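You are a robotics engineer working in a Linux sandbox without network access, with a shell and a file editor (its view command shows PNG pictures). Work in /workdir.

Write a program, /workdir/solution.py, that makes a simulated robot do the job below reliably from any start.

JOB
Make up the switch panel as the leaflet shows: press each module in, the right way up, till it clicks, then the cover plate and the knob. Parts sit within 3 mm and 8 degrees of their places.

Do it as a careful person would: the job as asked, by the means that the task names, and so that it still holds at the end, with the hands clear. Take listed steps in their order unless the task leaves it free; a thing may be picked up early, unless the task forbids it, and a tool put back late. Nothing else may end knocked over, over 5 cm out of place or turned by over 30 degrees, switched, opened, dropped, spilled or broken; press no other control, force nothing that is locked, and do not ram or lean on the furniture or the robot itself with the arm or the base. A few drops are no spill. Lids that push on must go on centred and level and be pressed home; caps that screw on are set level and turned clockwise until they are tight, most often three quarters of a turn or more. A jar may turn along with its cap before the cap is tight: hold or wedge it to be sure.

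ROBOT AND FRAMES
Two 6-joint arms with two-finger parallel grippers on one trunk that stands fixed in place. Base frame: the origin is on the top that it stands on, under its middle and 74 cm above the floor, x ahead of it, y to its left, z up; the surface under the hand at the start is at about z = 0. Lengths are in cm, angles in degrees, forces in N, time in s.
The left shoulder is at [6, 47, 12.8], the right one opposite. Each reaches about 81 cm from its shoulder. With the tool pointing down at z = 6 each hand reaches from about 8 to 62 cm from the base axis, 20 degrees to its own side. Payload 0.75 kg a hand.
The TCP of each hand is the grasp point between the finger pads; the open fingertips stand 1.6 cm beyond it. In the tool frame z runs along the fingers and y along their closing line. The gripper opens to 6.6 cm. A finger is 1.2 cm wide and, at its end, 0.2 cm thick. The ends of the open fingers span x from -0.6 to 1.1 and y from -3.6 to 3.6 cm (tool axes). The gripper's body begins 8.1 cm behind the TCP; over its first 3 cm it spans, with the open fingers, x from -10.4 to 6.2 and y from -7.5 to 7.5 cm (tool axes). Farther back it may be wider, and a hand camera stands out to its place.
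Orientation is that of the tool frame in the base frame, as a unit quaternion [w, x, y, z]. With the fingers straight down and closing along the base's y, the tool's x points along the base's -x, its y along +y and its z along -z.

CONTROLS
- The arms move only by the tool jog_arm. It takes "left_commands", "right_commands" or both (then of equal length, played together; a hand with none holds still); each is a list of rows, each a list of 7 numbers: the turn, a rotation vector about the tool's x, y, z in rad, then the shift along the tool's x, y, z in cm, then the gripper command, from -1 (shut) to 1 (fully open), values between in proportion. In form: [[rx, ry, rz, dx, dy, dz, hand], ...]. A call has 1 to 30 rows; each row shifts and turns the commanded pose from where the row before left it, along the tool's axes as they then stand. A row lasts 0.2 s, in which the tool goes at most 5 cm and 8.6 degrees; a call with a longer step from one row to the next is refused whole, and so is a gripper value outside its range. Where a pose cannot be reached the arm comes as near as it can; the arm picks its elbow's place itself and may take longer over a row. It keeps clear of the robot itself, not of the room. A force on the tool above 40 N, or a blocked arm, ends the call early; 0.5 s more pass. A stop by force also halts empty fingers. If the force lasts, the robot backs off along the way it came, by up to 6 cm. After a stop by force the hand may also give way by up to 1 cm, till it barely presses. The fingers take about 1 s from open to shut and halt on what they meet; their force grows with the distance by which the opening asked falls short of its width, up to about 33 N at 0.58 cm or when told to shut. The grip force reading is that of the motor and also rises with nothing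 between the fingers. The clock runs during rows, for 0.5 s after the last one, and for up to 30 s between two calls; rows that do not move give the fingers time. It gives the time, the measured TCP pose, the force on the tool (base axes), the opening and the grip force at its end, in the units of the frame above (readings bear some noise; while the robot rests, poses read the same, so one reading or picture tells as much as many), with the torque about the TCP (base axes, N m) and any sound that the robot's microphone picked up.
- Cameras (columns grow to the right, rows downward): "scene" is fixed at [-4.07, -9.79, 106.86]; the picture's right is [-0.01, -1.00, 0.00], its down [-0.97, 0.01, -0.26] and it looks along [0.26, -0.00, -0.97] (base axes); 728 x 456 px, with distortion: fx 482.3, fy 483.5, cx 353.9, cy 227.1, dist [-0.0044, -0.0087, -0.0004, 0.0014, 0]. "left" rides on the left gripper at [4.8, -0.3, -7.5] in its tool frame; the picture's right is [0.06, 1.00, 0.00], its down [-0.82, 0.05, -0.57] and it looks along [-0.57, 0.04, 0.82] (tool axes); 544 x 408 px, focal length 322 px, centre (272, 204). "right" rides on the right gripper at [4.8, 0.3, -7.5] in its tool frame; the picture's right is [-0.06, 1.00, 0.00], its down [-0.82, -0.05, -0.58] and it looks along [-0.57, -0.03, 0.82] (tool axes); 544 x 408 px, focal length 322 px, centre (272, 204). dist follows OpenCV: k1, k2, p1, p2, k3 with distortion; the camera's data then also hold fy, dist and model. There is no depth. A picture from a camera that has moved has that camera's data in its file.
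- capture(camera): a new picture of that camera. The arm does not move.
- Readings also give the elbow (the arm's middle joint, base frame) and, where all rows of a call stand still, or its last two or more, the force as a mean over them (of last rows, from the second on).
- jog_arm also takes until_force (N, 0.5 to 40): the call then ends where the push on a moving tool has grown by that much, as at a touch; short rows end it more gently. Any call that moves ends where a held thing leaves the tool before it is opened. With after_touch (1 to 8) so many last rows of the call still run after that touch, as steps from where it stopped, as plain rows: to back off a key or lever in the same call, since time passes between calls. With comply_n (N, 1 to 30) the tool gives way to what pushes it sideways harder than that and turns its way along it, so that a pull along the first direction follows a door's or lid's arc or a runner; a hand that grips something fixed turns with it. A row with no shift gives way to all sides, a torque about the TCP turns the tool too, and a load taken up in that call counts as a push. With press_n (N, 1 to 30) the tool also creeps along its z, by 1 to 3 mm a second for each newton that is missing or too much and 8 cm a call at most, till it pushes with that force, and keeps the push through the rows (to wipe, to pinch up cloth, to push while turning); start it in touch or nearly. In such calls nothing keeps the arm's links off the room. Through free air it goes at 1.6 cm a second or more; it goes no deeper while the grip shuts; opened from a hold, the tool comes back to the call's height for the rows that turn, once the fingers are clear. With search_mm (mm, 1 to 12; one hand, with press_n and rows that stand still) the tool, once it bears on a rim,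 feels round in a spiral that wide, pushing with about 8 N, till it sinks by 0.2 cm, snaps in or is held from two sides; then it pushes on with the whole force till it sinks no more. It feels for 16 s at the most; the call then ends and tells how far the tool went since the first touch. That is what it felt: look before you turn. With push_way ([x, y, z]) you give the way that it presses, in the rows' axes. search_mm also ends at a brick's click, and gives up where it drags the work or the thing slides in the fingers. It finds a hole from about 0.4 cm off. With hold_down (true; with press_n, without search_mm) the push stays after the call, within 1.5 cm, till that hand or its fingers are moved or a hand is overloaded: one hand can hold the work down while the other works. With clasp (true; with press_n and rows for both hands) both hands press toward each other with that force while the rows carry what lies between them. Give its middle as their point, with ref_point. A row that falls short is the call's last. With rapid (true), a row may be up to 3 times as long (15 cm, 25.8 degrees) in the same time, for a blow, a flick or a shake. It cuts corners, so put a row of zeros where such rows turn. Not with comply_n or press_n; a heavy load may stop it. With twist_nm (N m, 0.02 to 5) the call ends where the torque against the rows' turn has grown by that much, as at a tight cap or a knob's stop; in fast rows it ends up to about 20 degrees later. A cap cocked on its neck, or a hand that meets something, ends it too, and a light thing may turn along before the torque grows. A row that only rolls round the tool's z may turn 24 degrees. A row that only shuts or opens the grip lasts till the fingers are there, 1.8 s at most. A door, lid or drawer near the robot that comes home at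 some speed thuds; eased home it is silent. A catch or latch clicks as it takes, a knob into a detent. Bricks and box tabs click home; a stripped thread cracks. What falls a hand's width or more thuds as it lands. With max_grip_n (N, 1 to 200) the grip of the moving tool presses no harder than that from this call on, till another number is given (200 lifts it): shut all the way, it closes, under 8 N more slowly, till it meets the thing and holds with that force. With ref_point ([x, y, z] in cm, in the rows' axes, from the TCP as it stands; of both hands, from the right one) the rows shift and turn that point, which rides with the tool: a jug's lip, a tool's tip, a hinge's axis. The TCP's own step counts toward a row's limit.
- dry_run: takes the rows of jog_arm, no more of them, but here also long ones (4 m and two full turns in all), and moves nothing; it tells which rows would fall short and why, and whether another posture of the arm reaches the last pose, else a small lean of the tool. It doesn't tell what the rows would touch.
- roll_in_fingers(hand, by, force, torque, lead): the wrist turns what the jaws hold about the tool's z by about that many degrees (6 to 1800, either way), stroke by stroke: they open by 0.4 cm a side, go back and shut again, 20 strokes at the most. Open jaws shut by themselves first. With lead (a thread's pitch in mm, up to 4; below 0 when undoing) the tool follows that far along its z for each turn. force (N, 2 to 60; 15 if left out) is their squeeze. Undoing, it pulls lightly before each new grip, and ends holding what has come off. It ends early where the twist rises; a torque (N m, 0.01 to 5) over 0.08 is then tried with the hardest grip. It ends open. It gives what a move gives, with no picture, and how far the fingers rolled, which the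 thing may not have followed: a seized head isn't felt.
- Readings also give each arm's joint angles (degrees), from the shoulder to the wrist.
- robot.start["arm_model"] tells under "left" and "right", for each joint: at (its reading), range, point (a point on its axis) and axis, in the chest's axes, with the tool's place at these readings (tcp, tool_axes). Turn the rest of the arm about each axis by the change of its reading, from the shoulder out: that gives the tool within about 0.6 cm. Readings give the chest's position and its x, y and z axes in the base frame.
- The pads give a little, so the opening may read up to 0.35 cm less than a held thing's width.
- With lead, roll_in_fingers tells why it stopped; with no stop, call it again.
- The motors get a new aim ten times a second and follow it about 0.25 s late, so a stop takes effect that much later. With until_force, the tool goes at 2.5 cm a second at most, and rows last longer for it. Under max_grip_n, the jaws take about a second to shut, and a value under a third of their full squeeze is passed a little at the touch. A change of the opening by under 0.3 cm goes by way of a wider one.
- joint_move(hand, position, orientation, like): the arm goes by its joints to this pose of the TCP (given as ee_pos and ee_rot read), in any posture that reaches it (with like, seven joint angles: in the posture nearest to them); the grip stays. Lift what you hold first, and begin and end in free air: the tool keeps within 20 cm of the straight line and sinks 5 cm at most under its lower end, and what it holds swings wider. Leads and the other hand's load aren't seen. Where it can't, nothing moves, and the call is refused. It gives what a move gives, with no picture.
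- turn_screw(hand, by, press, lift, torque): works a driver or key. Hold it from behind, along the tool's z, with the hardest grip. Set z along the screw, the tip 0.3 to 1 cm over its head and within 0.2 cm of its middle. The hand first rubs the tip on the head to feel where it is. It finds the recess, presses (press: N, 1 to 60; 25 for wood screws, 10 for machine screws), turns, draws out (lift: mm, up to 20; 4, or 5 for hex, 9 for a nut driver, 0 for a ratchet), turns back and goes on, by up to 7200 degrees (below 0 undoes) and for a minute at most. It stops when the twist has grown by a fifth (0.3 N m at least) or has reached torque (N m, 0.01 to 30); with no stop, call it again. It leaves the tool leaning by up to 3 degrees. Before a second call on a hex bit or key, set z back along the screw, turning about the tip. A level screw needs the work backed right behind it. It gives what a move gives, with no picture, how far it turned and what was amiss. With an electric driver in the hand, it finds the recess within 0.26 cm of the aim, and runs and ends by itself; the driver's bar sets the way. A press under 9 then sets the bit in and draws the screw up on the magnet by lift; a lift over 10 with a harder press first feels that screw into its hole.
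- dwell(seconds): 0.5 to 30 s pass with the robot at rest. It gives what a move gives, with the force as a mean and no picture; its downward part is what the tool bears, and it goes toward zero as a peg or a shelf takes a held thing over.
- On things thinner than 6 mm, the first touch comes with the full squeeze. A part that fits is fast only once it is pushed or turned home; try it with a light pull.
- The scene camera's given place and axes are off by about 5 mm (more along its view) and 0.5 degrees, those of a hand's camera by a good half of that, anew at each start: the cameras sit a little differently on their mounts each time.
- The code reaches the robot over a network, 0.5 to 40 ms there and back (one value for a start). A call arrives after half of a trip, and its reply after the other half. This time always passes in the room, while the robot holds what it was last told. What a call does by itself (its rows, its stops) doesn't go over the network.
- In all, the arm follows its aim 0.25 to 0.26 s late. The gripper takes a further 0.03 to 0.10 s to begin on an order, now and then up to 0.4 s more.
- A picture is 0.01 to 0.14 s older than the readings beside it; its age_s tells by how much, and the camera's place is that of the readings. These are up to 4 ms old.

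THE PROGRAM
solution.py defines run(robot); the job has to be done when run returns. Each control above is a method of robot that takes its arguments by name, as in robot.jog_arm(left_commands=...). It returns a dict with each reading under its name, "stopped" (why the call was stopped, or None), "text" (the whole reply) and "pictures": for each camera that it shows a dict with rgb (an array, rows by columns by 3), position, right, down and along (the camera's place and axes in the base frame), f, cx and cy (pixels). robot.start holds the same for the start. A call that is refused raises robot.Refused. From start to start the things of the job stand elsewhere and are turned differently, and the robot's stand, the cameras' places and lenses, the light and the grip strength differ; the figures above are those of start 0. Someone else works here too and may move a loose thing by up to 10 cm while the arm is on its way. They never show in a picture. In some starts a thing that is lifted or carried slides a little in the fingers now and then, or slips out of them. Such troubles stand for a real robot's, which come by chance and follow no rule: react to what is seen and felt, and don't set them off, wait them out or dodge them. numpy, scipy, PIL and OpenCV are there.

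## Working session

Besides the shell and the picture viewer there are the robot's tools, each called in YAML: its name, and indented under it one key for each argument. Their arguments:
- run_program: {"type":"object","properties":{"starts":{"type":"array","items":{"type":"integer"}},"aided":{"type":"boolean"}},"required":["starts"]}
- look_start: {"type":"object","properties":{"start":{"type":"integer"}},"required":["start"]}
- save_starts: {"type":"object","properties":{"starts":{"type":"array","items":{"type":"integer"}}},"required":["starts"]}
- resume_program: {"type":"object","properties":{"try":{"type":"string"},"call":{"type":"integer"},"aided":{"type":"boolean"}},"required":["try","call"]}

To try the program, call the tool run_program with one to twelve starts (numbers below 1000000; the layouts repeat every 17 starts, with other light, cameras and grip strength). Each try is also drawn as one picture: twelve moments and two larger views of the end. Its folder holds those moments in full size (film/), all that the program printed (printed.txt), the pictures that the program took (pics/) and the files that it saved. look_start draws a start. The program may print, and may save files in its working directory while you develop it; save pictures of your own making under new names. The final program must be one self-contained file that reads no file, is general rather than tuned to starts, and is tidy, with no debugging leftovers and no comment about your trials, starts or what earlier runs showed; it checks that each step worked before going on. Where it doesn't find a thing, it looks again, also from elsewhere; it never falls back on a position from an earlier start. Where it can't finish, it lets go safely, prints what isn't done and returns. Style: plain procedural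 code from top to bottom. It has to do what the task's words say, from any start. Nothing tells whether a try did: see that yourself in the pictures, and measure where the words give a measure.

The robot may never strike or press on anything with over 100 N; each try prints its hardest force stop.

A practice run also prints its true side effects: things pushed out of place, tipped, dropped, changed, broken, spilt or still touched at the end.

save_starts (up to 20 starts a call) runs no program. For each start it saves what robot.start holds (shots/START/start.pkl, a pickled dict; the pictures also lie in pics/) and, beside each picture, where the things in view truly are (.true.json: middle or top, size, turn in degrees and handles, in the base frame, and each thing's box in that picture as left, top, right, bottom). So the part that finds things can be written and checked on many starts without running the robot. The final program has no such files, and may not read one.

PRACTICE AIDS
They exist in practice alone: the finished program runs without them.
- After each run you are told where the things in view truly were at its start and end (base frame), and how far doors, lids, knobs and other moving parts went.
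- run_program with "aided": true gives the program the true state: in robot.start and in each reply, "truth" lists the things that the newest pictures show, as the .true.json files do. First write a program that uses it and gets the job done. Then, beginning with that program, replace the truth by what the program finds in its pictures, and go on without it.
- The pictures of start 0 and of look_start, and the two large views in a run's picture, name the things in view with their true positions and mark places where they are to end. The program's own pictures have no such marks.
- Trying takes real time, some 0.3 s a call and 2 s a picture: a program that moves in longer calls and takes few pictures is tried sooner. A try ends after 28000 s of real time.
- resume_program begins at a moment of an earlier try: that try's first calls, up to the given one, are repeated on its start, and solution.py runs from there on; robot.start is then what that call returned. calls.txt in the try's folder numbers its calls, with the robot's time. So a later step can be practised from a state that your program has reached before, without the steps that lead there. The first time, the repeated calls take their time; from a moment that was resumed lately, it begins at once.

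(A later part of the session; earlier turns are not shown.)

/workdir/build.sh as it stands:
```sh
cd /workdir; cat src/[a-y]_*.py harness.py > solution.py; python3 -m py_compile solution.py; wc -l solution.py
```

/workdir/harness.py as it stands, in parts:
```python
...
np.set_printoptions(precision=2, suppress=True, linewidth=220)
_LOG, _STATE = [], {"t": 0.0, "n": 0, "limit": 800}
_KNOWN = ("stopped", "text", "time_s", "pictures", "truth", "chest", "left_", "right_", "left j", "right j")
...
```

run_program:
  starts: [56,59,63,64,65,53,66,67,51,52,61,57]
  aided: true

```text
start 56: the program ran to its end; ended at 381 s after 202 calls; force stops 0; side effects: none; picture: runs/029_start56/film.png
truly, at the start (base frame, cm): plain rocker module middle [12.4, 3.9, 1.7], turned 66.0 degrees; plain rocker module middle [25.5, -31.3, 1.7], turned 93.0 degrees; plain rocker module middle [33.3, 20.4, 1.7], turned 3.0 degrees; plain rocker module middle [42.8, 5.5, 1.7], turned -173.0 degrees; red-lit rocker module middle [16.8, -28.0, 1.8], turned -19.0 degrees; blank module middle [23.4, 8.8, 1.5], turned -160.0 degrees; fan regulator module middle [40.6, -1.7, 2.1], turned 29.0 degrees; black charger module middle [34.7, 11.5, 1.5], turned -144.0 degrees; amber lamp module middle [24.5, -41.7, 1.7], turned 156.0 degrees; red-lit rocker module middle [11.6, -3.1, 1.8], turned 173.0 degrees; socket module middle [30.6, 2.6, 1.5], turned -95.0 degrees; red-lit rocker module middle [27.0, -53.7, 1.8], turned 65.0 degrees; socket module middle [43.7, 15.8, 1.5], turned -107.0 degrees; grey regulator knob middle [11.0, 18.4, 0.8], turned -133.0 degrees; white cover plate middle [39.5, -37.1, 2.0], turned -89.0 degrees; leaflet middle [60.4, -13.9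, 13.3], turned -87.0 degrees
truly, at the end (base frame, cm): plain rocker module middle [31.2, -9.3, 4.8], turned -90.0 degrees; plain rocker module middle [31.2, -7.1, 4.8], turned -90.0 degrees; plain rocker module middle [31.2, -11.6, 4.7], turned -90.0 degrees; plain rocker module middle [31.1, -13.9, 6.2], turned -90.0 degrees; red-lit rocker module middle [16.8, -28.0, 1.8], turned -19.0 degrees; blank module middle [23.4, 8.8, 1.5], turned -160.0 degrees; fan regulator module middle [40.6, -1.7, 2.1], turned 29.0 degrees; black charger module middle [34.7, 11.5, 1.5], turned -144.0 degrees; red-lit rocker module middle [11.6, -3.1, 1.8], turned 173.0 degrees; socket module middle [30.6, 2.6, 1.5], turned -95.0 degrees; red-lit rocker module middle [27.0, -53.7, 1.8], turned 65.0 degrees; socket module middle [43.7, 15.8, 1.5], turned -107.0 degrees; grey regulator knob middle [11.0, 18.4, 0.8], turned -133.0 degrees; white cover plate middle [39.5, -37.1, 2.0], turned -89.0 degrees; beech plate rest middle [39.5, -37.1, 0.8], turned -89.0 degrees; leaflet middle [60.4, -13.9, 13.3], turned -87.0 degrees
^^^^^
  File "solution.py", line 715, in command
    reply = listen(arm["sounds"], control(**arguments))
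                                  ~~~~~~~^^^^^^^^^^^^^
  File "solution.py", line 2074, in call
    if _time.time() - _STATE["t0"] > _STATE["limit"]: raise RuntimeError("wall limit")
                                                      ^^^^^^^^^^^^^^^^^^^^^^^^^^^^^^^^
RuntimeError: wall limit

wall 801 cpu 20 sim 381 calls 202

start 59: the program ran to its end; ended at 379 s after 291 calls; force stops 0; side effects: sp red9 is still touched; picture: runs/029_start59/film.png
truly, at the start (base frame, cm): plain rocker module middle [22.0, 8.0, 1.7], turned 176.0 degrees; plain rocker module middle [7.0, -34.8, 1.7], turned -11.0 degrees; plain rocker module middle [15.0, 24.2, 1.7], turned -119.0 degrees; plain rocker module middle [36.6, 17.5, 1.7], turned 84.0 degrees; red-lit rocker module middle [2.5, -20.8, 1.8], turned 90.0 degrees; blank module middle [22.8, 19.4, 1.5], turned -87.0 degrees; fan regulator module middle [39.0, 9.0, 2.1], turned -63.0 degrees; black charger module middle [29.3, 11.6, 1.5], turned 172.0 degrees; amber lamp module middle [12.8, -29.4, 1.7], turned -116.0 degrees; red-lit rocker module middle [3.3, 11.4, 1.8], turned 65.0 degrees; socket module middle [37.7, -1.3, 1.5], turned -174.0 degrees; red-lit rocker module middle [-4.0, -37.4, 1.8], turned -179.0 degrees; socket module middle [35.3, 24.9, 1.5], turned 171.0 degrees; grey regulator knob middle [8.8, 17.4, 0.8], turned -133.0 degrees; white cover plate middle [29.2, -35.7, 2.0], turned -87.0 degrees; beech plate rest middle [29.2, -35.7, 0.8], turned -87.0 degrees
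truly, at the end (base frame, cm): plain rocker module middle [26.2, -4.4, 4.8], turned -90.0 degrees; plain rocker module middle [26.2, -8.9, 4.7], turned -90.0 degrees; plain rocker module middle [26.2, -2.1, 4.8], turned -90.0 degrees; plain rocker module middle [26.2, -6.6, 4.8], turned -90.0 degrees; red-lit rocker module middle [2.5, -20.8, 1.8], turned 90.0 degrees; blank module middle [22.8, 19.4, 1.5], turned -87.0 degrees; fan regulator module middle [39.0, 9.0, 2.1], turned -63.0 degrees; black charger module middle [29.3, 11.6, 1.5], turned 172.0 degrees; amber lamp module middle [12.8, -29.4, 1.7], turned -116.0 degrees; red-lit rocker module middle [26.2, -11.1, 6.2], turned -90.0 degrees; socket module middle [37.7, -1.3, 1.5], turned -174.0 degrees; red-lit rocker module middle [-4.0, -37.4, 1.8], turned -179.0 degrees; socket module middle [35.3, 24.9, 1.5], turned 171.0 degrees; grey regulator knob middle [8.8, 17.4, 0.8], turned -133.0 degrees; white cover plate middle [29.2, -35.7, 2.0], turned -87.0 degrees; beech plate rest middle [29.2, -35.7, 0.8], turned -87.0 degrees
(arm["sounds"], arm["robot"].capture(camera=arm["hand"]))["pictures"][arm["hand"]]
                                    ~~~~~~~~~~~~~~~~~~~~^^^^^^^^^^^^^^^^^^^^
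  File "solution.py", line 2074, in call
    if _time.time() - _STATE["t0"] > _STATE["limit"]: raise RuntimeError("wall limit")
                                                      ^^^^^^^^^^^^^^^^^^^^^^^^^^^^^^^^
RuntimeError: wall limit

wall 801 cpu 24 sim 379 calls 291

start 63: the program ran to its end; ended at 384 s after 214 calls; force stops 0; side effects: none; picture: runs/029_start63/film.png
truly, at the start (base frame, cm): plain rocker module middle [19.5, 23.7, 1.7], turned -26.0 degrees; plain rocker module middle [6.5, -15.4, 1.7], turned -51.0 degrees; plain rocker module middle [20.4, 39.9, 1.7], turned -81.0 degrees; plain rocker module middle [32.6, 27.6, 1.7], turned -113.0 degrees; red-lit rocker module middle [3.2, -8.9, 1.8], turned -48.0 degrees; blank module middle [3.8, 30.3, 1.5], turned -13.0 degrees; fan regulator module middle [32.7, 8.9, 2.1], turned -18.0 degrees; black charger module middle [21.6, 31.7, 1.5], turned -81.0 degrees; amber lamp module middle [7.9, -31.5, 1.7], turned 10.0 degrees; red-lit rocker module middle [11.9, 23.9, 1.8], turned 64.0 degrees; socket module middle [32.8, 18.5, 1.5], turned -124.0 degrees; red-lit rocker module middle [-3.6, -33.7, 1.8], turned 54.0 degrees; socket module middle [28.2, 33.4, 1.5], turned -178.0 degrees; grey regulator knob middle [29.6, 39.9, 0.8], turned -26.0 degrees; white cover plate middle [25.1, -21.4, 2.0], turned -71.0 degrees; beech plate rest middle [25.1, -21.4, 0.8], turned -71.0 degrees
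truly, at the end (base frame, cm): plain rocker module middle [21.2, 12.9, 4.8], turned -90.0 degrees; plain rocker module middle [21.2, 10.6, 4.8], turned -90.0 degrees; plain rocker module middle [21.2, 8.4, 4.8], turned -90.0 degrees; plain rocker module middle [32.6, 27.6, 1.7], turned -113.0 degrees; red-lit rocker module middle [3.2, -8.9, 1.8], turned -48.0 degrees; blank module middle [3.8, 30.3, 1.5], turned -13.0 degrees; fan regulator module middle [32.7, 8.9, 2.1], turned -18.0 degrees; black charger module middle [21.6, 31.7, 1.5], turned -81.0 degrees; amber lamp module middle [7.9, -31.5, 1.7], turned 10.0 degrees; red-lit rocker module middle [11.9, 23.9, 1.8], turned 64.0 degrees; socket module middle [32.8, 18.5, 1.5], turned -124.0 degrees; red-lit rocker module middle [-3.6, -33.7, 1.8], turned 54.0 degrees; socket module middle [28.2, 33.4, 1.5], turned -178.0 degrees; grey regulator knob middle [29.6, 39.9, 0.8], turned -26.0 degrees; white cover plate middle [25.1, -21.4, 2.0], turned -71.0 degrees; leaflet middle [47.9, 7.9, 13.3], turned -90.0 degrees
^^^^^
  File "solution.py", line 715, in command
    reply = listen(arm["sounds"], control(**arguments))
                                  ~~~~~~~^^^^^^^^^^^^^
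  File "solution.py", line 2074, in call
    if _time.time() - _STATE["t0"] > _STATE["limit"]: raise RuntimeError("wall limit")
                                                      ^^^^^^^^^^^^^^^^^^^^^^^^^^^^^^^^
RuntimeError: wall limit

wall 802 cpu 49 sim 384 calls 214

start 64: the program ran to its end; ended at 377 s after 210 calls; force stops 0; side effects: none; picture: runs/029_start64/film.png
truly, at the start (base frame, cm): plain rocker module middle [5.0, 10.7, 1.7], turned 73.0 degrees; plain rocker module middle [5.2, -13.5, 1.7], turned 63.0 degrees; plain rocker module middle [23.9, 32.3, 1.7], turned 52.0 degrees; plain rocker module middle [36.0, 25.1, 1.7], turned -121.0 degrees; red-lit rocker module middle [22.8, -23.4, 1.8], turned 64.0 degrees; blank module middle [14.9, 26.7, 1.5], turned -159.0 degrees; fan regulator module middle [35.9, 11.0, 2.1], turned -87.0 degrees; black charger module middle [23.8, 24.9, 1.5], turned 31.0 degrees; amber lamp module middle [0.7, -29.4, 1.7], turned 92.0 degrees; red-lit rocker module middle [13.4, 16.6, 1.8], turned 54.0 degrees; socket module middle [21.7, 15.6, 1.5], turned 166.0 degrees; red-lit rocker module middle [21.8, -33.8, 1.8], turned -56.0 degrees; socket module middle [41.4, 34.3, 1.5], turned 121.0 degrees; grey regulator knob middle [-0.2, 27.6, 0.8], turned -167.0 degrees; white cover plate middle [38.8, -32.2, 2.0], turned -88.0 degrees; beech plate rest middle [38.8, -32.2, 0.8], turned -88.0 degrees
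truly, at the end (base frame, cm): plain rocker module middle [26.2, -3.9, 4.7], turned -90.0 degrees; plain rocker module middle [26.2, 0.6, 4.8], turned -90.0 degrees; plain rocker module middle [26.2, 2.9, 4.8], turned -90.0 degrees; plain rocker module middle [26.2, -1.6, 4.8], turned -90.0 degrees; red-lit rocker module middle [22.8, -23.4, 1.8], turned 64.0 degrees; blank module middle [14.9, 26.7, 1.5], turned -159.0 degrees; fan regulator module middle [35.9, 11.0, 2.1], turned -87.0 degrees; black charger module middle [23.8, 24.9, 1.5], turned 31.0 degrees; amber lamp module middle [0.7, -29.4, 1.7], turned 92.0 degrees; red-lit rocker module middle [13.4, 16.6, 1.8], turned 54.0 degrees; socket module middle [21.7, 15.6, 1.5], turned 166.0 degrees; red-lit rocker module middle [26.2, -6.1, 4.8], turned -90.0 degrees; socket module middle [41.4, 34.3, 1.5], turned 121.0 degrees; grey regulator knob middle [-0.2, 27.6, 0.8], turned -167.0 degrees; white cover plate middle [38.8, -32.2, 2.0], turned -88.0 degrees; beech plate rest middle [38.8, -32.2, 0.8], turned -88.0 degrees
(arm["sounds"], arm["robot"].capture(camera=arm["hand"]))["pictures"][arm["hand"]]
                                    ~~~~~~~~~~~~~~~~~~~~^^^^^^^^^^^^^^^^^^^^
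  File "solution.py", line 2074, in call
    if _time.time() - _STATE["t0"] > _STATE["limit"]: raise RuntimeError("wall limit")
                                                      ^^^^^^^^^^^^^^^^^^^^^^^^^^^^^^^^
RuntimeError: wall limit

wall 803 cpu 19 sim 377 calls 210

start 65: the program ran to its end; ended at 366 s after 202 calls; force stops 0; side effects: sp red9 is still touched; picture: runs/029_start65/film.png
truly, at the start (base frame, cm): plain rocker module middle [0.8, 14.1, 1.7], turned 57.0 degrees; plain rocker module middle [26.0, -12.0, 1.7], turned -11.0 degrees; plain rocker module middle [31.7, 40.6, 1.7], turned 96.0 degrees; plain rocker module middle [50.8, 25.5, 1.7], turned -83.0 degrees; red-lit rocker module middle [12.1, -3.0, 1.8], turned -83.0 degrees; blank module middle [7.4, 21.7, 1.5], turned 110.0 degrees; fan regulator module middle [46.8, 16.6, 2.1], turned -93.0 degrees; black charger module middle [29.4, 32.2, 1.5], turned -66.0 degrees; amber lamp module middle [12.6, -14.6, 1.7], turned 118.0 degrees; red-lit rocker module middle [20.4, 26.1, 1.8], turned -177.0 degrees; socket module middle [30.7, 22.8, 1.5], turned -105.0 degrees; red-lit rocker module middle [22.2, -30.3, 1.8], turned -123.0 degrees; socket module middle [46.8, 37.4, 1.5], turned 51.0 degrees; grey regulator knob middle [19.7, 34.7, 0.8], turned 167.0 degrees; white cover plate middle [38.3, -20.2, 2.0], turned -95.0 degrees; beech plate rest middle [38.3, -20.2, 0.8], turned -95.0 degrees
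truly, at the end (base frame, cm): plain rocker module middle [31.2, 10.6, 4.8], turned -90.0 degrees; plain rocker module middle [31.2, 8.4, 4.8], turned -90.0 degrees; plain rocker module middle [31.2, 12.9, 4.7], turned -90.0 degrees; plain rocker module middle [31.2, 6.1, 4.7], turned -90.0 degrees; red-lit rocker module middle [12.1, -3.0, 1.8], turned -83.0 degrees; blank module middle [7.4, 21.7, 1.5], turned 110.0 degrees; fan regulator module middle [46.8, 16.6, 2.1], turned -93.0 degrees; amber lamp module middle [12.6, -14.6, 1.7], turned 118.0 degrees; red-lit rocker module middle [31.2, 3.8, 5.6], turned -90.0 degrees; socket module middle [30.7, 22.8, 1.5], turned -105.0 degrees; red-lit rocker module middle [22.2, -30.3, 1.8], turned -123.0 degrees; socket module middle [46.8, 37.4, 1.5], turned 51.0 degrees; grey regulator knob middle [19.7, 34.7, 0.8], turned 167.0 degrees; white cover plate middle [38.3, -20.2, 2.0], turned -95.0 degrees; beech plate rest middle [38.3, -20.2, 0.8], turned -95.0 degrees; leaflet middle [61.6, -0.7, 13.3], turned -93.0 degrees
^^^^^
  File "solution.py", line 715, in command
    reply = listen(arm["sounds"], control(**arguments))
                                  ~~~~~~~^^^^^^^^^^^^^
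  File "solution.py", line 2074, in call
    if _time.time() - _STATE["t0"] > _STATE["limit"]: raise RuntimeError("wall limit")
                                                      ^^^^^^^^^^^^^^^^^^^^^^^^^^^^^^^^
RuntimeError: wall limit

wall 803 cpu 25 sim 366 calls 202

start 53: the program ran to its end; ended at 383 s after 211 calls; force stops 0; side effects: sp red4 is still touched; sp red4 does not stay where it was left; picture: runs/029_start53/film.png
truly, at the start (base frame, cm): plain rocker module middle [29.6, 11.6, 1.7], turned 100.0 degrees; plain rocker module middle [18.3, -29.1, 1.7], turned -2.0 degrees; plain rocker module middle [43.1, 30.2, 1.7], turned -61.0 degrees; plain rocker module middle [47.2, 22.4, 1.7], turned 64.0 degrees; red-lit rocker module middle [15.5, -18.9, 1.8], turned 93.0 degrees; blank module middle [28.8, 29.1, 1.5], turned 110.0 degrees; fan regulator module middle [39.3, 19.7, 2.1], turned -145.0 degrees; black charger module middle [20.7, 21.0, 1.5], turned -106.0 degrees; amber lamp module middle [7.0, -31.3, 1.7], turned -104.0 degrees; red-lit rocker module middle [8.9, 12.7, 1.8], turned -169.0 degrees; socket module middle [38.8, 11.6, 1.5], turned -101.0 degrees; red-lit rocker module middle [22.6, -41.3, 1.8], turned -69.0 degrees; socket module middle [56.6, 22.8, 1.5], turned 129.0 degrees; grey regulator knob middle [29.1, 21.2, 0.8], turned 100.0 degrees; white cover plate middle [36.2, -33.1, 2.0], turned -100.0 degrees; leaflet middle [59.1, -12.4, 13.3], turned -96.0 degrees
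truly, at the end (base frame, cm): plain rocker module middle [31.2, -3.9, 4.8], turned -90.0 degrees; plain rocker module middle [31.2, -1.6, 4.7], turned -90.0 degrees; plain rocker module middle [31.2, 0.6, 4.8], turned -90.0 degrees; plain rocker module middle [31.2, 2.9, 4.7], turned -90.0 degrees; red-lit rocker module middle [31.2, -6.1, 5.4], turned -90.0 degrees; blank module middle [28.8, 29.1, 1.5], turned 110.0 degrees; fan regulator module middle [39.3, 19.7, 2.1], turned -145.0 degrees; black charger module middle [20.7, 21.0, 1.5], turned -106.0 degrees; amber lamp module middle [7.0, -31.3, 1.7], turned -104.0 degrees; red-lit rocker module middle [8.9, 12.7, 1.8], turned -169.0 degrees; socket module middle [38.8, 11.6, 1.5], turned -101.0 degrees; socket module middle [56.6, 22.8, 1.5], turned 129.0 degrees; grey regulator knob middle [29.1, 21.2, 0.8], turned 100.0 degrees; white cover plate middle [36.2, -33.1, 2.0], turned -100.0 degrees; leaflet middle [59.1, -12.4, 13.3], turned -96.0 degrees; beech plate rest middle [36.2, -33.1, 0.8], turned -100.0 degrees
^^^^^
  File "solution.py", line 715, in command
    reply = listen(arm["sounds"], control(**arguments))
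                                  ~~~~~~~^^^^^^^^^^^^^
  File "solution.py", line 2074, in call
    if _time.time() - _STATE["t0"] > _STATE["limit"]: raise RuntimeError("wall limit")
                                                      ^^^^^^^^^^^^^^^^^^^^^^^^^^^^^^^^
RuntimeError: wall limit

wall 803 cpu 19 sim 383 calls 211

start 66: the program ran to its end; ended at 362 s after 232 calls; force stops 0; side effects: none; picture: runs/029_start66/film.png
truly, at the start (base frame, cm): plain rocker module middle [12.2, 21.7, 1.7], turned -60.0 degrees; plain rocker module middle [9.8, -20.3, 1.7], turned -20.0 degrees; plain rocker module middle [27.7, 43.3, 1.7], turned 76.0 degrees; plain rocker module middle [28.3, 35.8, 1.7], turned -106.0 degrees; red-lit rocker module middle [23.7, -10.5, 1.8], turned -38.0 degrees; blank module middle [23.8, 29.6, 1.5], turned -66.0 degrees; fan regulator module middle [40.5, 23.3, 2.1], turned -27.0 degrees; black charger module middle [31.6, 31.0, 1.5], turned -89.0 degrees; amber lamp module middle [20.7, -19.9, 1.7], turned 159.0 degrees; red-lit rocker module middle [24.8, 24.1, 1.8], turned 59.0 degrees; socket module middle [32.9, 23.6, 1.5], turned -128.0 degrees; red-lit rocker module middle [18.6, -38.4, 1.8], turned 119.0 degrees; socket module middle [47.1, 32.9, 1.5], turned 130.0 degrees; grey regulator knob middle [9.6, 35.8, 0.8], turned 5.0 degrees; white cover plate middle [35.8, -27.6, 2.0], turned -87.0 degrees; beech plate rest middle [35.8, -27.6, 0.8], turned -87.0 degrees
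truly, at the end (base frame, cm): plain rocker module middle [31.2, 8.4, 4.8], turned -90.0 degrees; plain rocker module middle [31.2, 6.1, 4.8], turned -90.0 degrees; plain rocker module middle [31.2, 10.6, 4.7], turned -90.0 degrees; plain rocker module middle [31.1, 12.9, 4.8], turned -90.0 degrees; red-lit rocker module middle [23.7, -10.5, 1.8], turned -38.0 degrees; blank module middle [23.8, 29.6, 1.5], turned -66.0 degrees; fan regulator module middle [40.5, 23.3, 2.1], turned -27.0 degrees; black charger module middle [31.6, 31.0, 1.5], turned -89.0 degrees; amber lamp module middle [20.7, -19.9, 1.7], turned 159.0 degrees; red-lit rocker module middle [31.2, 3.9, 4.8], turned -90.0 degrees; socket module middle [32.9, 23.6, 1.5], turned -128.0 degrees; red-lit rocker module middle [18.6, -38.4, 1.8], turned 119.0 degrees; socket module middle [47.1, 32.9, 1.5], turned 130.0 degrees; grey regulator knob middle [9.6, 35.8, 0.8], turned 5.0 degrees; white cover plate middle [35.8, -27.6, 2.0], turned -87.0 degrees; beech plate rest middle [35.8, -27.6, 0.8], turned -87.0 degrees
(arm["sounds"], arm["robot"].capture(camera=arm["hand"]))["pictures"][arm["hand"]]
                                    ~~~~~~~~~~~~~~~~~~~~^^^^^^^^^^^^^^^^^^^^
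  File "solution.py", line 2074, in call
    if _time.time() - _STATE["t0"] > _STATE["limit"]: raise RuntimeError("wall limit")
                                                      ^^^^^^^^^^^^^^^^^^^^^^^^^^^^^^^^
RuntimeError: wall limit

wall 801 cpu 25 sim 362 calls 232

start 67: the program ran to its end; ended at 366 s after 242 calls; force stops 0; side effects: none; picture: runs/029_start67/film.png
truly, at the start (base frame, cm): plain rocker module middle [6.2, 9.2, 1.7], turned 44.0 degrees; plain rocker module middle [21.8, -33.3, 1.7], turned 126.0 degrees; plain rocker module middle [16.7, 22.5, 1.7], turned -57.0 degrees; plain rocker module middle [41.4, 10.1, 1.7], turned -121.0 degrees; red-lit rocker module middle [8.0, -18.5, 1.8], turned 23.0 degrees; blank module middle [23.0, 31.3, 1.5], turned 62.0 degrees; fan regulator module middle [42.6, -6.2, 2.1], turned -76.0 degrees; black charger module middle [42.7, 20.6, 1.5], turned 14.0 degrees; amber lamp module middle [5.4, -33.3, 1.7], turned 67.0 degrees; red-lit rocker module middle [27.3, 21.3, 1.8], turned 16.0 degrees; socket module middle [26.8, 12.1, 1.5], turned 8.0 degrees; red-lit rocker module middle [20.6, -45.4, 1.8], turned 63.0 degrees; socket module middle [33.9, 32.5, 1.5], turned 78.0 degrees; grey regulator knob middle [11.7, 34.3, 0.8], turned 39.0 degrees; white cover plate middle [37.9, -33.9, 2.0], turned -101.0 degrees; beech plate rest middle [37.9, -33.9, 0.8], turned -101.0 degrees
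truly, at the end (base frame, cm): plain rocker module middle [31.2, -3.9, 4.7], turned -90.0 degrees; plain rocker module middle [31.2, -1.6, 4.8], turned -90.0 degrees; plain rocker module middle [31.2, 2.9, 4.7], turned -90.0 degrees; plain rocker module middle [31.2, 0.6, 4.7], turned -90.0 degrees; red-lit rocker module middle [31.2, -6.1, 4.8], turned -90.0 degrees; blank module middle [23.0, 31.3, 1.5], turned 62.0 degrees; fan regulator module middle [42.6, -6.2, 2.1], turned -76.0 degrees; black charger module middle [42.7, 20.6, 1.5], turned 14.0 degrees; amber lamp module middle [5.4, -33.3, 1.7], turned 67.0 degrees; red-lit rocker module middle [27.3, 21.3, 1.8], turned 16.0 degrees; socket module middle [26.8, 12.1, 1.5], turned 8.0 degrees; red-lit rocker module middle [20.6, -45.4, 1.8], turned 63.0 degrees; socket module middle [33.9, 32.5, 1.5], turned 78.0 degrees; grey regulator knob middle [11.7, 34.3, 0.8], turned 39.0 degrees; white cover plate middle [37.9, -33.9, 2.0], turned -101.0 degrees; leaflet middle [62.3, -2.8, 13.3], turned -90.0 degrees
^^^^^
  File "solution.py", line 715, in command
    reply = listen(arm["sounds"], control(**arguments))
                                  ~~~~~~~^^^^^^^^^^^^^
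  File "solution.py", line 2074, in call
    if _time.time() - _STATE["t0"] > _STATE["limit"]: raise RuntimeError("wall limit")
                                                      ^^^^^^^^^^^^^^^^^^^^^^^^^^^^^^^^
RuntimeError: wall limit

wall 803 cpu 25 sim 366 calls 242

start 51: the program ran to its end; ended at 371 s after 206 calls; force stops 0; side effects: sp red4 is still touched; picture: runs/029_start51/film.png
truly, at the start (base frame, cm): plain rocker module middle [12.8, 6.0, 1.7], turned -96.0 degrees; plain rocker module middle [5.5, -19.1, 1.7], turned -83.0 degrees; plain rocker module middle [24.2, 26.2, 1.7], turned -166.0 degrees; plain rocker module middle [30.8, 24.4, 1.7], turned 125.0 degrees; red-lit rocker module middle [15.8, -27.8, 1.8], turned -141.0 degrees; blank module middle [0.8, 13.6, 1.5], turned 61.0 degrees; fan regulator module middle [41.1, 9.9, 2.1], turned 144.0 degrees; black charger module middle [37.9, 19.7, 1.5], turned -89.0 degrees; amber lamp module middle [9.8, -35.3, 1.7], turned -10.0 degrees; red-lit rocker module middle [21.4, 14.8, 1.8], turned 73.0 degrees; socket module middle [30.5, 13.8, 1.5], turned -171.0 degrees; red-lit rocker module middle [25.0, -41.9, 1.8], turned -85.0 degrees; socket module middle [37.9, 27.9, 1.5], turned 76.0 degrees; grey regulator knob middle [7.8, 22.0, 0.8], turned -98.0 degrees; white cover plate middle [36.8, -27.3, 2.0], turned -92.0 degrees; beech plate rest middle [36.8, -27.3, 0.8], turned -92.0 degrees
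truly, at the end (base frame, cm): plain rocker module middle [31.2, 2.9, 4.7], turned -90.0 degrees; plain rocker module middle [31.2, 0.6, 4.8], turned -90.0 degrees; plain rocker module middle [31.2, -3.9, 4.7], turned -90.0 degrees; plain rocker module middle [31.2, -1.6, 4.8], turned -90.0 degrees; red-lit rocker module middle [31.2, -6.1, 5.6], turned -90.0 degrees; blank module middle [0.8, 13.6, 1.5], turned 61.0 degrees; fan regulator module middle [41.1, 9.9, 2.1], turned 144.0 degrees; black charger module middle [37.9, 19.7, 1.5], turned -89.0 degrees; amber lamp module middle [9.8, -35.3, 1.7], turned -10.0 degrees; red-lit rocker module middle [21.4, 14.8, 1.8], turned 73.0 degrees; socket module middle [30.5, 13.8, 1.5], turned -171.0 degrees; red-lit rocker module middle [25.0, -41.9, 1.8], turned -85.0 degrees; socket module middle [37.9, 27.9, 1.5], turned 76.0 degrees; grey regulator knob middle [7.8, 22.0, 0.8], turned -98.0 degrees; white cover plate middle [36.8, -27.3, 2.0], turned -92.0 degrees; beech plate rest middle [36.8, -27.3, 0.8], turned -92.0 degrees
^^^^^
  File "solution.py", line 715, in command
    reply = listen(arm["sounds"], control(**arguments))
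                                  ~~~~~~~^^^^^^^^^^^^^
  File "solution.py", line 2074, in call
    if _time.time() - _STATE["t0"] > _STATE["limit"]: raise RuntimeError("wall limit")
                                                      ^^^^^^^^^^^^^^^^^^^^^^^^^^^^^^^^
RuntimeError: wall limit

wall 800 cpu 24 sim 371 calls 206

start 52: the program ran to its end; ended at 378 s after 261 calls; force stops 0; side effects: sp blank5 is still touched; picture: runs/029_start52/film.png
truly, at the start (base frame, cm): plain rocker module middle [23.6, 8.8, 1.7], turned -90.0 degrees; plain rocker module middle [36.9, 31.0, 1.7], turned -165.0 degrees; plain rocker module middle [43.6, 20.3, 1.7], turned -51.0 degrees; red-lit rocker module middle [9.7, -20.4, 1.8], turned 165.0 degrees; blank module middle [23.3, 22.6, 1.5], turned 127.0 degrees; fan regulator module middle [45.0, 1.0, 2.1], turned 88.0 degrees; black charger module middle [33.4, 23.2, 1.5], turned -29.0 degrees; amber lamp module middle [10.5, -32.6, 1.7], turned 9.0 degrees; red-lit rocker module middle [10.1, 9.3, 1.8], turned -94.0 degrees; socket module middle [30.3, 12.9, 1.5], turned -73.0 degrees; red-lit rocker module middle [38.8, -50.3, 1.8], turned 134.0 degrees; socket module middle [44.1, 13.0, 1.5], turned 119.0 degrees; grey regulator knob middle [20.6, 34.3, 0.8], turned 5.0 degrees; white cover plate middle [38.7, -27.8, 2.0], turned -83.0 degrees; leaflet middle [60.5, -3.1, 13.3], turned -86.0 degrees; beech plate rest middle [38.7, -27.8, 0.8], turned -83.0 degrees
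truly, at the end (base frame, cm): plain rocker module middle [31.2, 2.9, 4.7], turned -90.0 degrees; plain rocker module middle [31.2, -3.9, 4.8], turned -90.0 degrees; plain rocker module middle [31.2, 0.6, 4.7], turned -90.0 degrees; plain rocker module middle [31.2, -1.6, 4.8], turned -90.0 degrees; red-lit rocker module middle [31.2, -6.1, 4.8], turned -90.0 degrees; blank module middle [22.0, 24.2, 12.4], turned 127.0 degrees; fan regulator module middle [45.0, 1.0, 2.1], turned 88.0 degrees; black charger module middle [33.4, 23.2, 1.5], turned -29.0 degrees; amber lamp module middle [10.5, -32.6, 1.7], turned 9.0 degrees; red-lit rocker module middle [10.1, 9.3, 1.8], turned -94.0 degrees; socket module middle [30.3, 12.9, 1.5], turned -73.0 degrees; red-lit rocker module middle [38.8, -50.3, 1.8], turned 134.0 degrees; socket module middle [44.1, 13.0, 1.5], turned 119.0 degrees; white cover plate middle [38.7, -27.8, 2.0], turned -83.0 degrees; beech plate rest middle [38.7, -27.8, 0.8], turned -83.0 degrees
(arm["sounds"], arm["robot"].capture(camera=arm["hand"]))["pictures"][arm["hand"]]
                                    ~~~~~~~~~~~~~~~~~~~~^^^^^^^^^^^^^^^^^^^^
  File "solution.py", line 2074, in call
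    if _time.time() - _STATE["t0"] > _STATE["limit"]: raise RuntimeError("wall limit")
                                                      ^^^^^^^^^^^^^^^^^^^^^^^^^^^^^^^^
RuntimeError: wall limit

wall 801 cpu 22 sim 378 calls 261

start 61: the program ran to its end; ended at 372 s after 216 calls; force stops 0; side effects: none; picture: runs/029_start61/film.png
truly, at the start (base frame, cm): plain rocker module middle [11.8, 0.2, 1.7], turned -75.0 degrees; plain rocker module middle [15.7, -21.3, 1.7], turned 136.0 degrees; plain rocker module middle [26.3, 35.4, 1.7], turned -143.0 degrees; plain rocker module middle [29.4, 25.9, 1.7], turned -105.0 degrees; red-lit rocker module middle [23.2, -19.9, 1.8], turned -41.0 degrees; blank module middle [4.8, 15.8, 1.5], turned -135.0 degrees; fan regulator module middle [41.5, 6.6, 2.1], turned -94.0 degrees; black charger module middle [35.6, 22.2, 1.5], turned -156.0 degrees; amber lamp module middle [11.5, -28.1, 1.7], turned -88.0 degrees; red-lit rocker module middle [13.0, 18.3, 1.8], turned -133.0 degrees; socket module middle [29.5, 13.1, 1.5], turned -91.0 degrees; red-lit rocker module middle [6.7, -35.2, 1.8], turned -111.0 degrees; socket module middle [42.3, 27.1, 1.5], turned 129.0 degrees; grey regulator knob middle [11.1, 25.0, 0.8], turned -112.0 degrees; white cover plate middle [34.4, -36.5, 2.0], turned -85.0 degrees; beech plate rest middle [34.4, -36.5, 0.8], turned -85.0 degrees
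truly, at the end (base frame, cm): plain rocker module middle [31.2, -1.6, 4.7], turned -90.0 degrees; plain rocker module middle [31.2, 0.7, 4.8], turned -90.0 degrees; plain rocker module middle [31.2, 2.9, 4.8], turned -90.0 degrees; plain rocker module middle [31.2, -3.9, 4.8], turned -90.0 degrees; red-lit rocker module middle [31.2, -6.1, 4.8], turned -90.0 degrees; blank module middle [4.8, 15.8, 1.5], turned -135.0 degrees; fan regulator module middle [41.5, 6.6, 2.1], turned -94.0 degrees; black charger module middle [35.6, 22.2, 1.5], turned -156.0 degrees; amber lamp module middle [11.5, -28.1, 1.7], turned -88.0 degrees; red-lit rocker module middle [13.0, 18.3, 1.8], turned -133.0 degrees; socket module middle [29.5, 13.1, 1.5], turned -91.0 degrees; red-lit rocker module middle [6.7, -35.2, 1.8], turned -111.0 degrees; socket module middle [42.3, 27.1, 1.5], turned 129.0 degrees; grey regulator knob middle [11.1, 25.0, 0.8], turned -112.0 degrees; white cover plate middle [34.4, -36.5, 2.0], turned -85.0 degrees; leaflet middle [57.0, -11.3, 13.3], turned -93.0 degrees
^^^^^
  File "solution.py", line 715, in command
    reply = listen(arm["sounds"], control(**arguments))
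                                  ~~~~~~~^^^^^^^^^^^^^
  File "solution.py", line 2074, in call
    if _time.time() - _STATE["t0"] > _STATE["limit"]: raise RuntimeError("wall limit")
                                                      ^^^^^^^^^^^^^^^^^^^^^^^^^^^^^^^^
RuntimeError: wall limit

wall 801 cpu 21 sim 372 calls 216

start 57: the program ran to its end; ended at 386 s after 189 calls; force stops 0; side effects: sp rocker0 is still touched; picture: runs/029_start57/film.png
truly, at the start (base frame, cm): plain rocker module middle [12.0, -7.4, 1.7], turned 130.0 degrees; plain rocker module middle [11.6, -26.1, 1.7], turned -158.0 degrees; plain rocker module middle [28.7, 13.6, 1.7], turned 91.0 degrees; plain rocker module middle [41.4, 7.6, 1.7], turned 160.0 degrees; red-lit rocker module middle [17.2, -29.5, 1.8], turned -28.0 degrees; blank module middle [16.1, 7.8, 1.5], turned -148.0 degrees; fan regulator module middle [41.6, -5.0, 2.1], turned 156.0 degrees; black charger module middle [23.8, 8.5, 1.5], turned 58.0 degrees; amber lamp module middle [18.8, -36.3, 1.7], turned -25.0 degrees; red-lit rocker module middle [14.0, 1.5, 1.8], turned -115.0 degrees; socket module middle [31.6, 5.1, 1.5], turned -93.0 degrees; red-lit rocker module middle [19.4, -57.0, 1.8], turned 48.0 degrees; socket module middle [53.3, 7.5, 1.5], turned 71.0 degrees; grey regulator knob middle [26.6, 26.7, 0.8], turned 115.0 degrees; white cover plate middle [35.4, -46.7, 2.0], turned -88.0 degrees; leaflet middle [56.5, -19.1, 13.3], turned -89.0 degrees
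truly, at the end (base frame, cm): plain rocker module middle [31.1, -13.9, 12.6], turned -90.0 degrees; plain rocker module middle [31.2, -7.1, 4.8], turned -90.0 degrees; plain rocker module middle [31.2, -9.4, 4.8], turned -90.0 degrees; plain rocker module middle [31.2, -11.6, 4.7], turned -90.0 degrees; red-lit rocker module middle [17.2, -29.5, 1.8], turned -28.0 degrees; blank module middle [16.1, 7.8, 1.5], turned -148.0 degrees; fan regulator module middle [41.6, -5.0, 2.1], turned 156.0 degrees; black charger module middle [23.8, 8.5, 1.5], turned 58.0 degrees; amber lamp module middle [18.8, -36.3, 1.7], turned -25.0 degrees; red-lit rocker module middle [14.0, 1.5, 1.8], turned -115.0 degrees; socket module middle [31.6, 5.1, 1.5], turned -93.0 degrees; red-lit rocker module middle [19.4, -57.0, 1.8], turned 48.0 degrees; socket module middle [53.3, 7.5, 1.5], turned 71.0 degrees; grey regulator knob middle [26.6, 26.7, 0.8], turned 115.0 degrees; white cover plate middle [35.4, -46.7, 2.0], turned -88.0 degrees; leaflet middle [56.5, -19.1, 13.3], turned -89.0 degrees
(arm["sounds"], arm["robot"].capture(camera=arm["hand"]))["pictures"][arm["hand"]]
                                    ~~~~~~~~~~~~~~~~~~~~^^^^^^^^^^^^^^^^^^^^
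  File "solution.py", line 2074, in call
    if _time.time() - _STATE["t0"] > _STATE["limit"]: raise RuntimeError("wall limit")
                                                      ^^^^^^^^^^^^^^^^^^^^^^^^^^^^^^^^
RuntimeError: wall limit

wall 803 cpu 22 sim 386 calls 189
```

```bash
cd /workdir && python3 - <<'EOF'
s=open('harness.py').read()
s=s.replace('''if _time.time() - _STATE["t0"] > _STATE["limit"]: raise RuntimeError("wall limit")''','''if _STATE["t"] > _STATE["limit"]: raise RuntimeError("practice limit")''').replace('"limit": 800','"limit": 2600').replace('[-400:]','[-150:]')
open('harness.py','w').write(s)
EOF
bash build.sh; rm -rf runs/029_*/pics runs/029_*/log.pkl; df -h . | tail -1
```

```text
2100 solution.py
/dev/vda        252G  6.2G   75G   8% /
```

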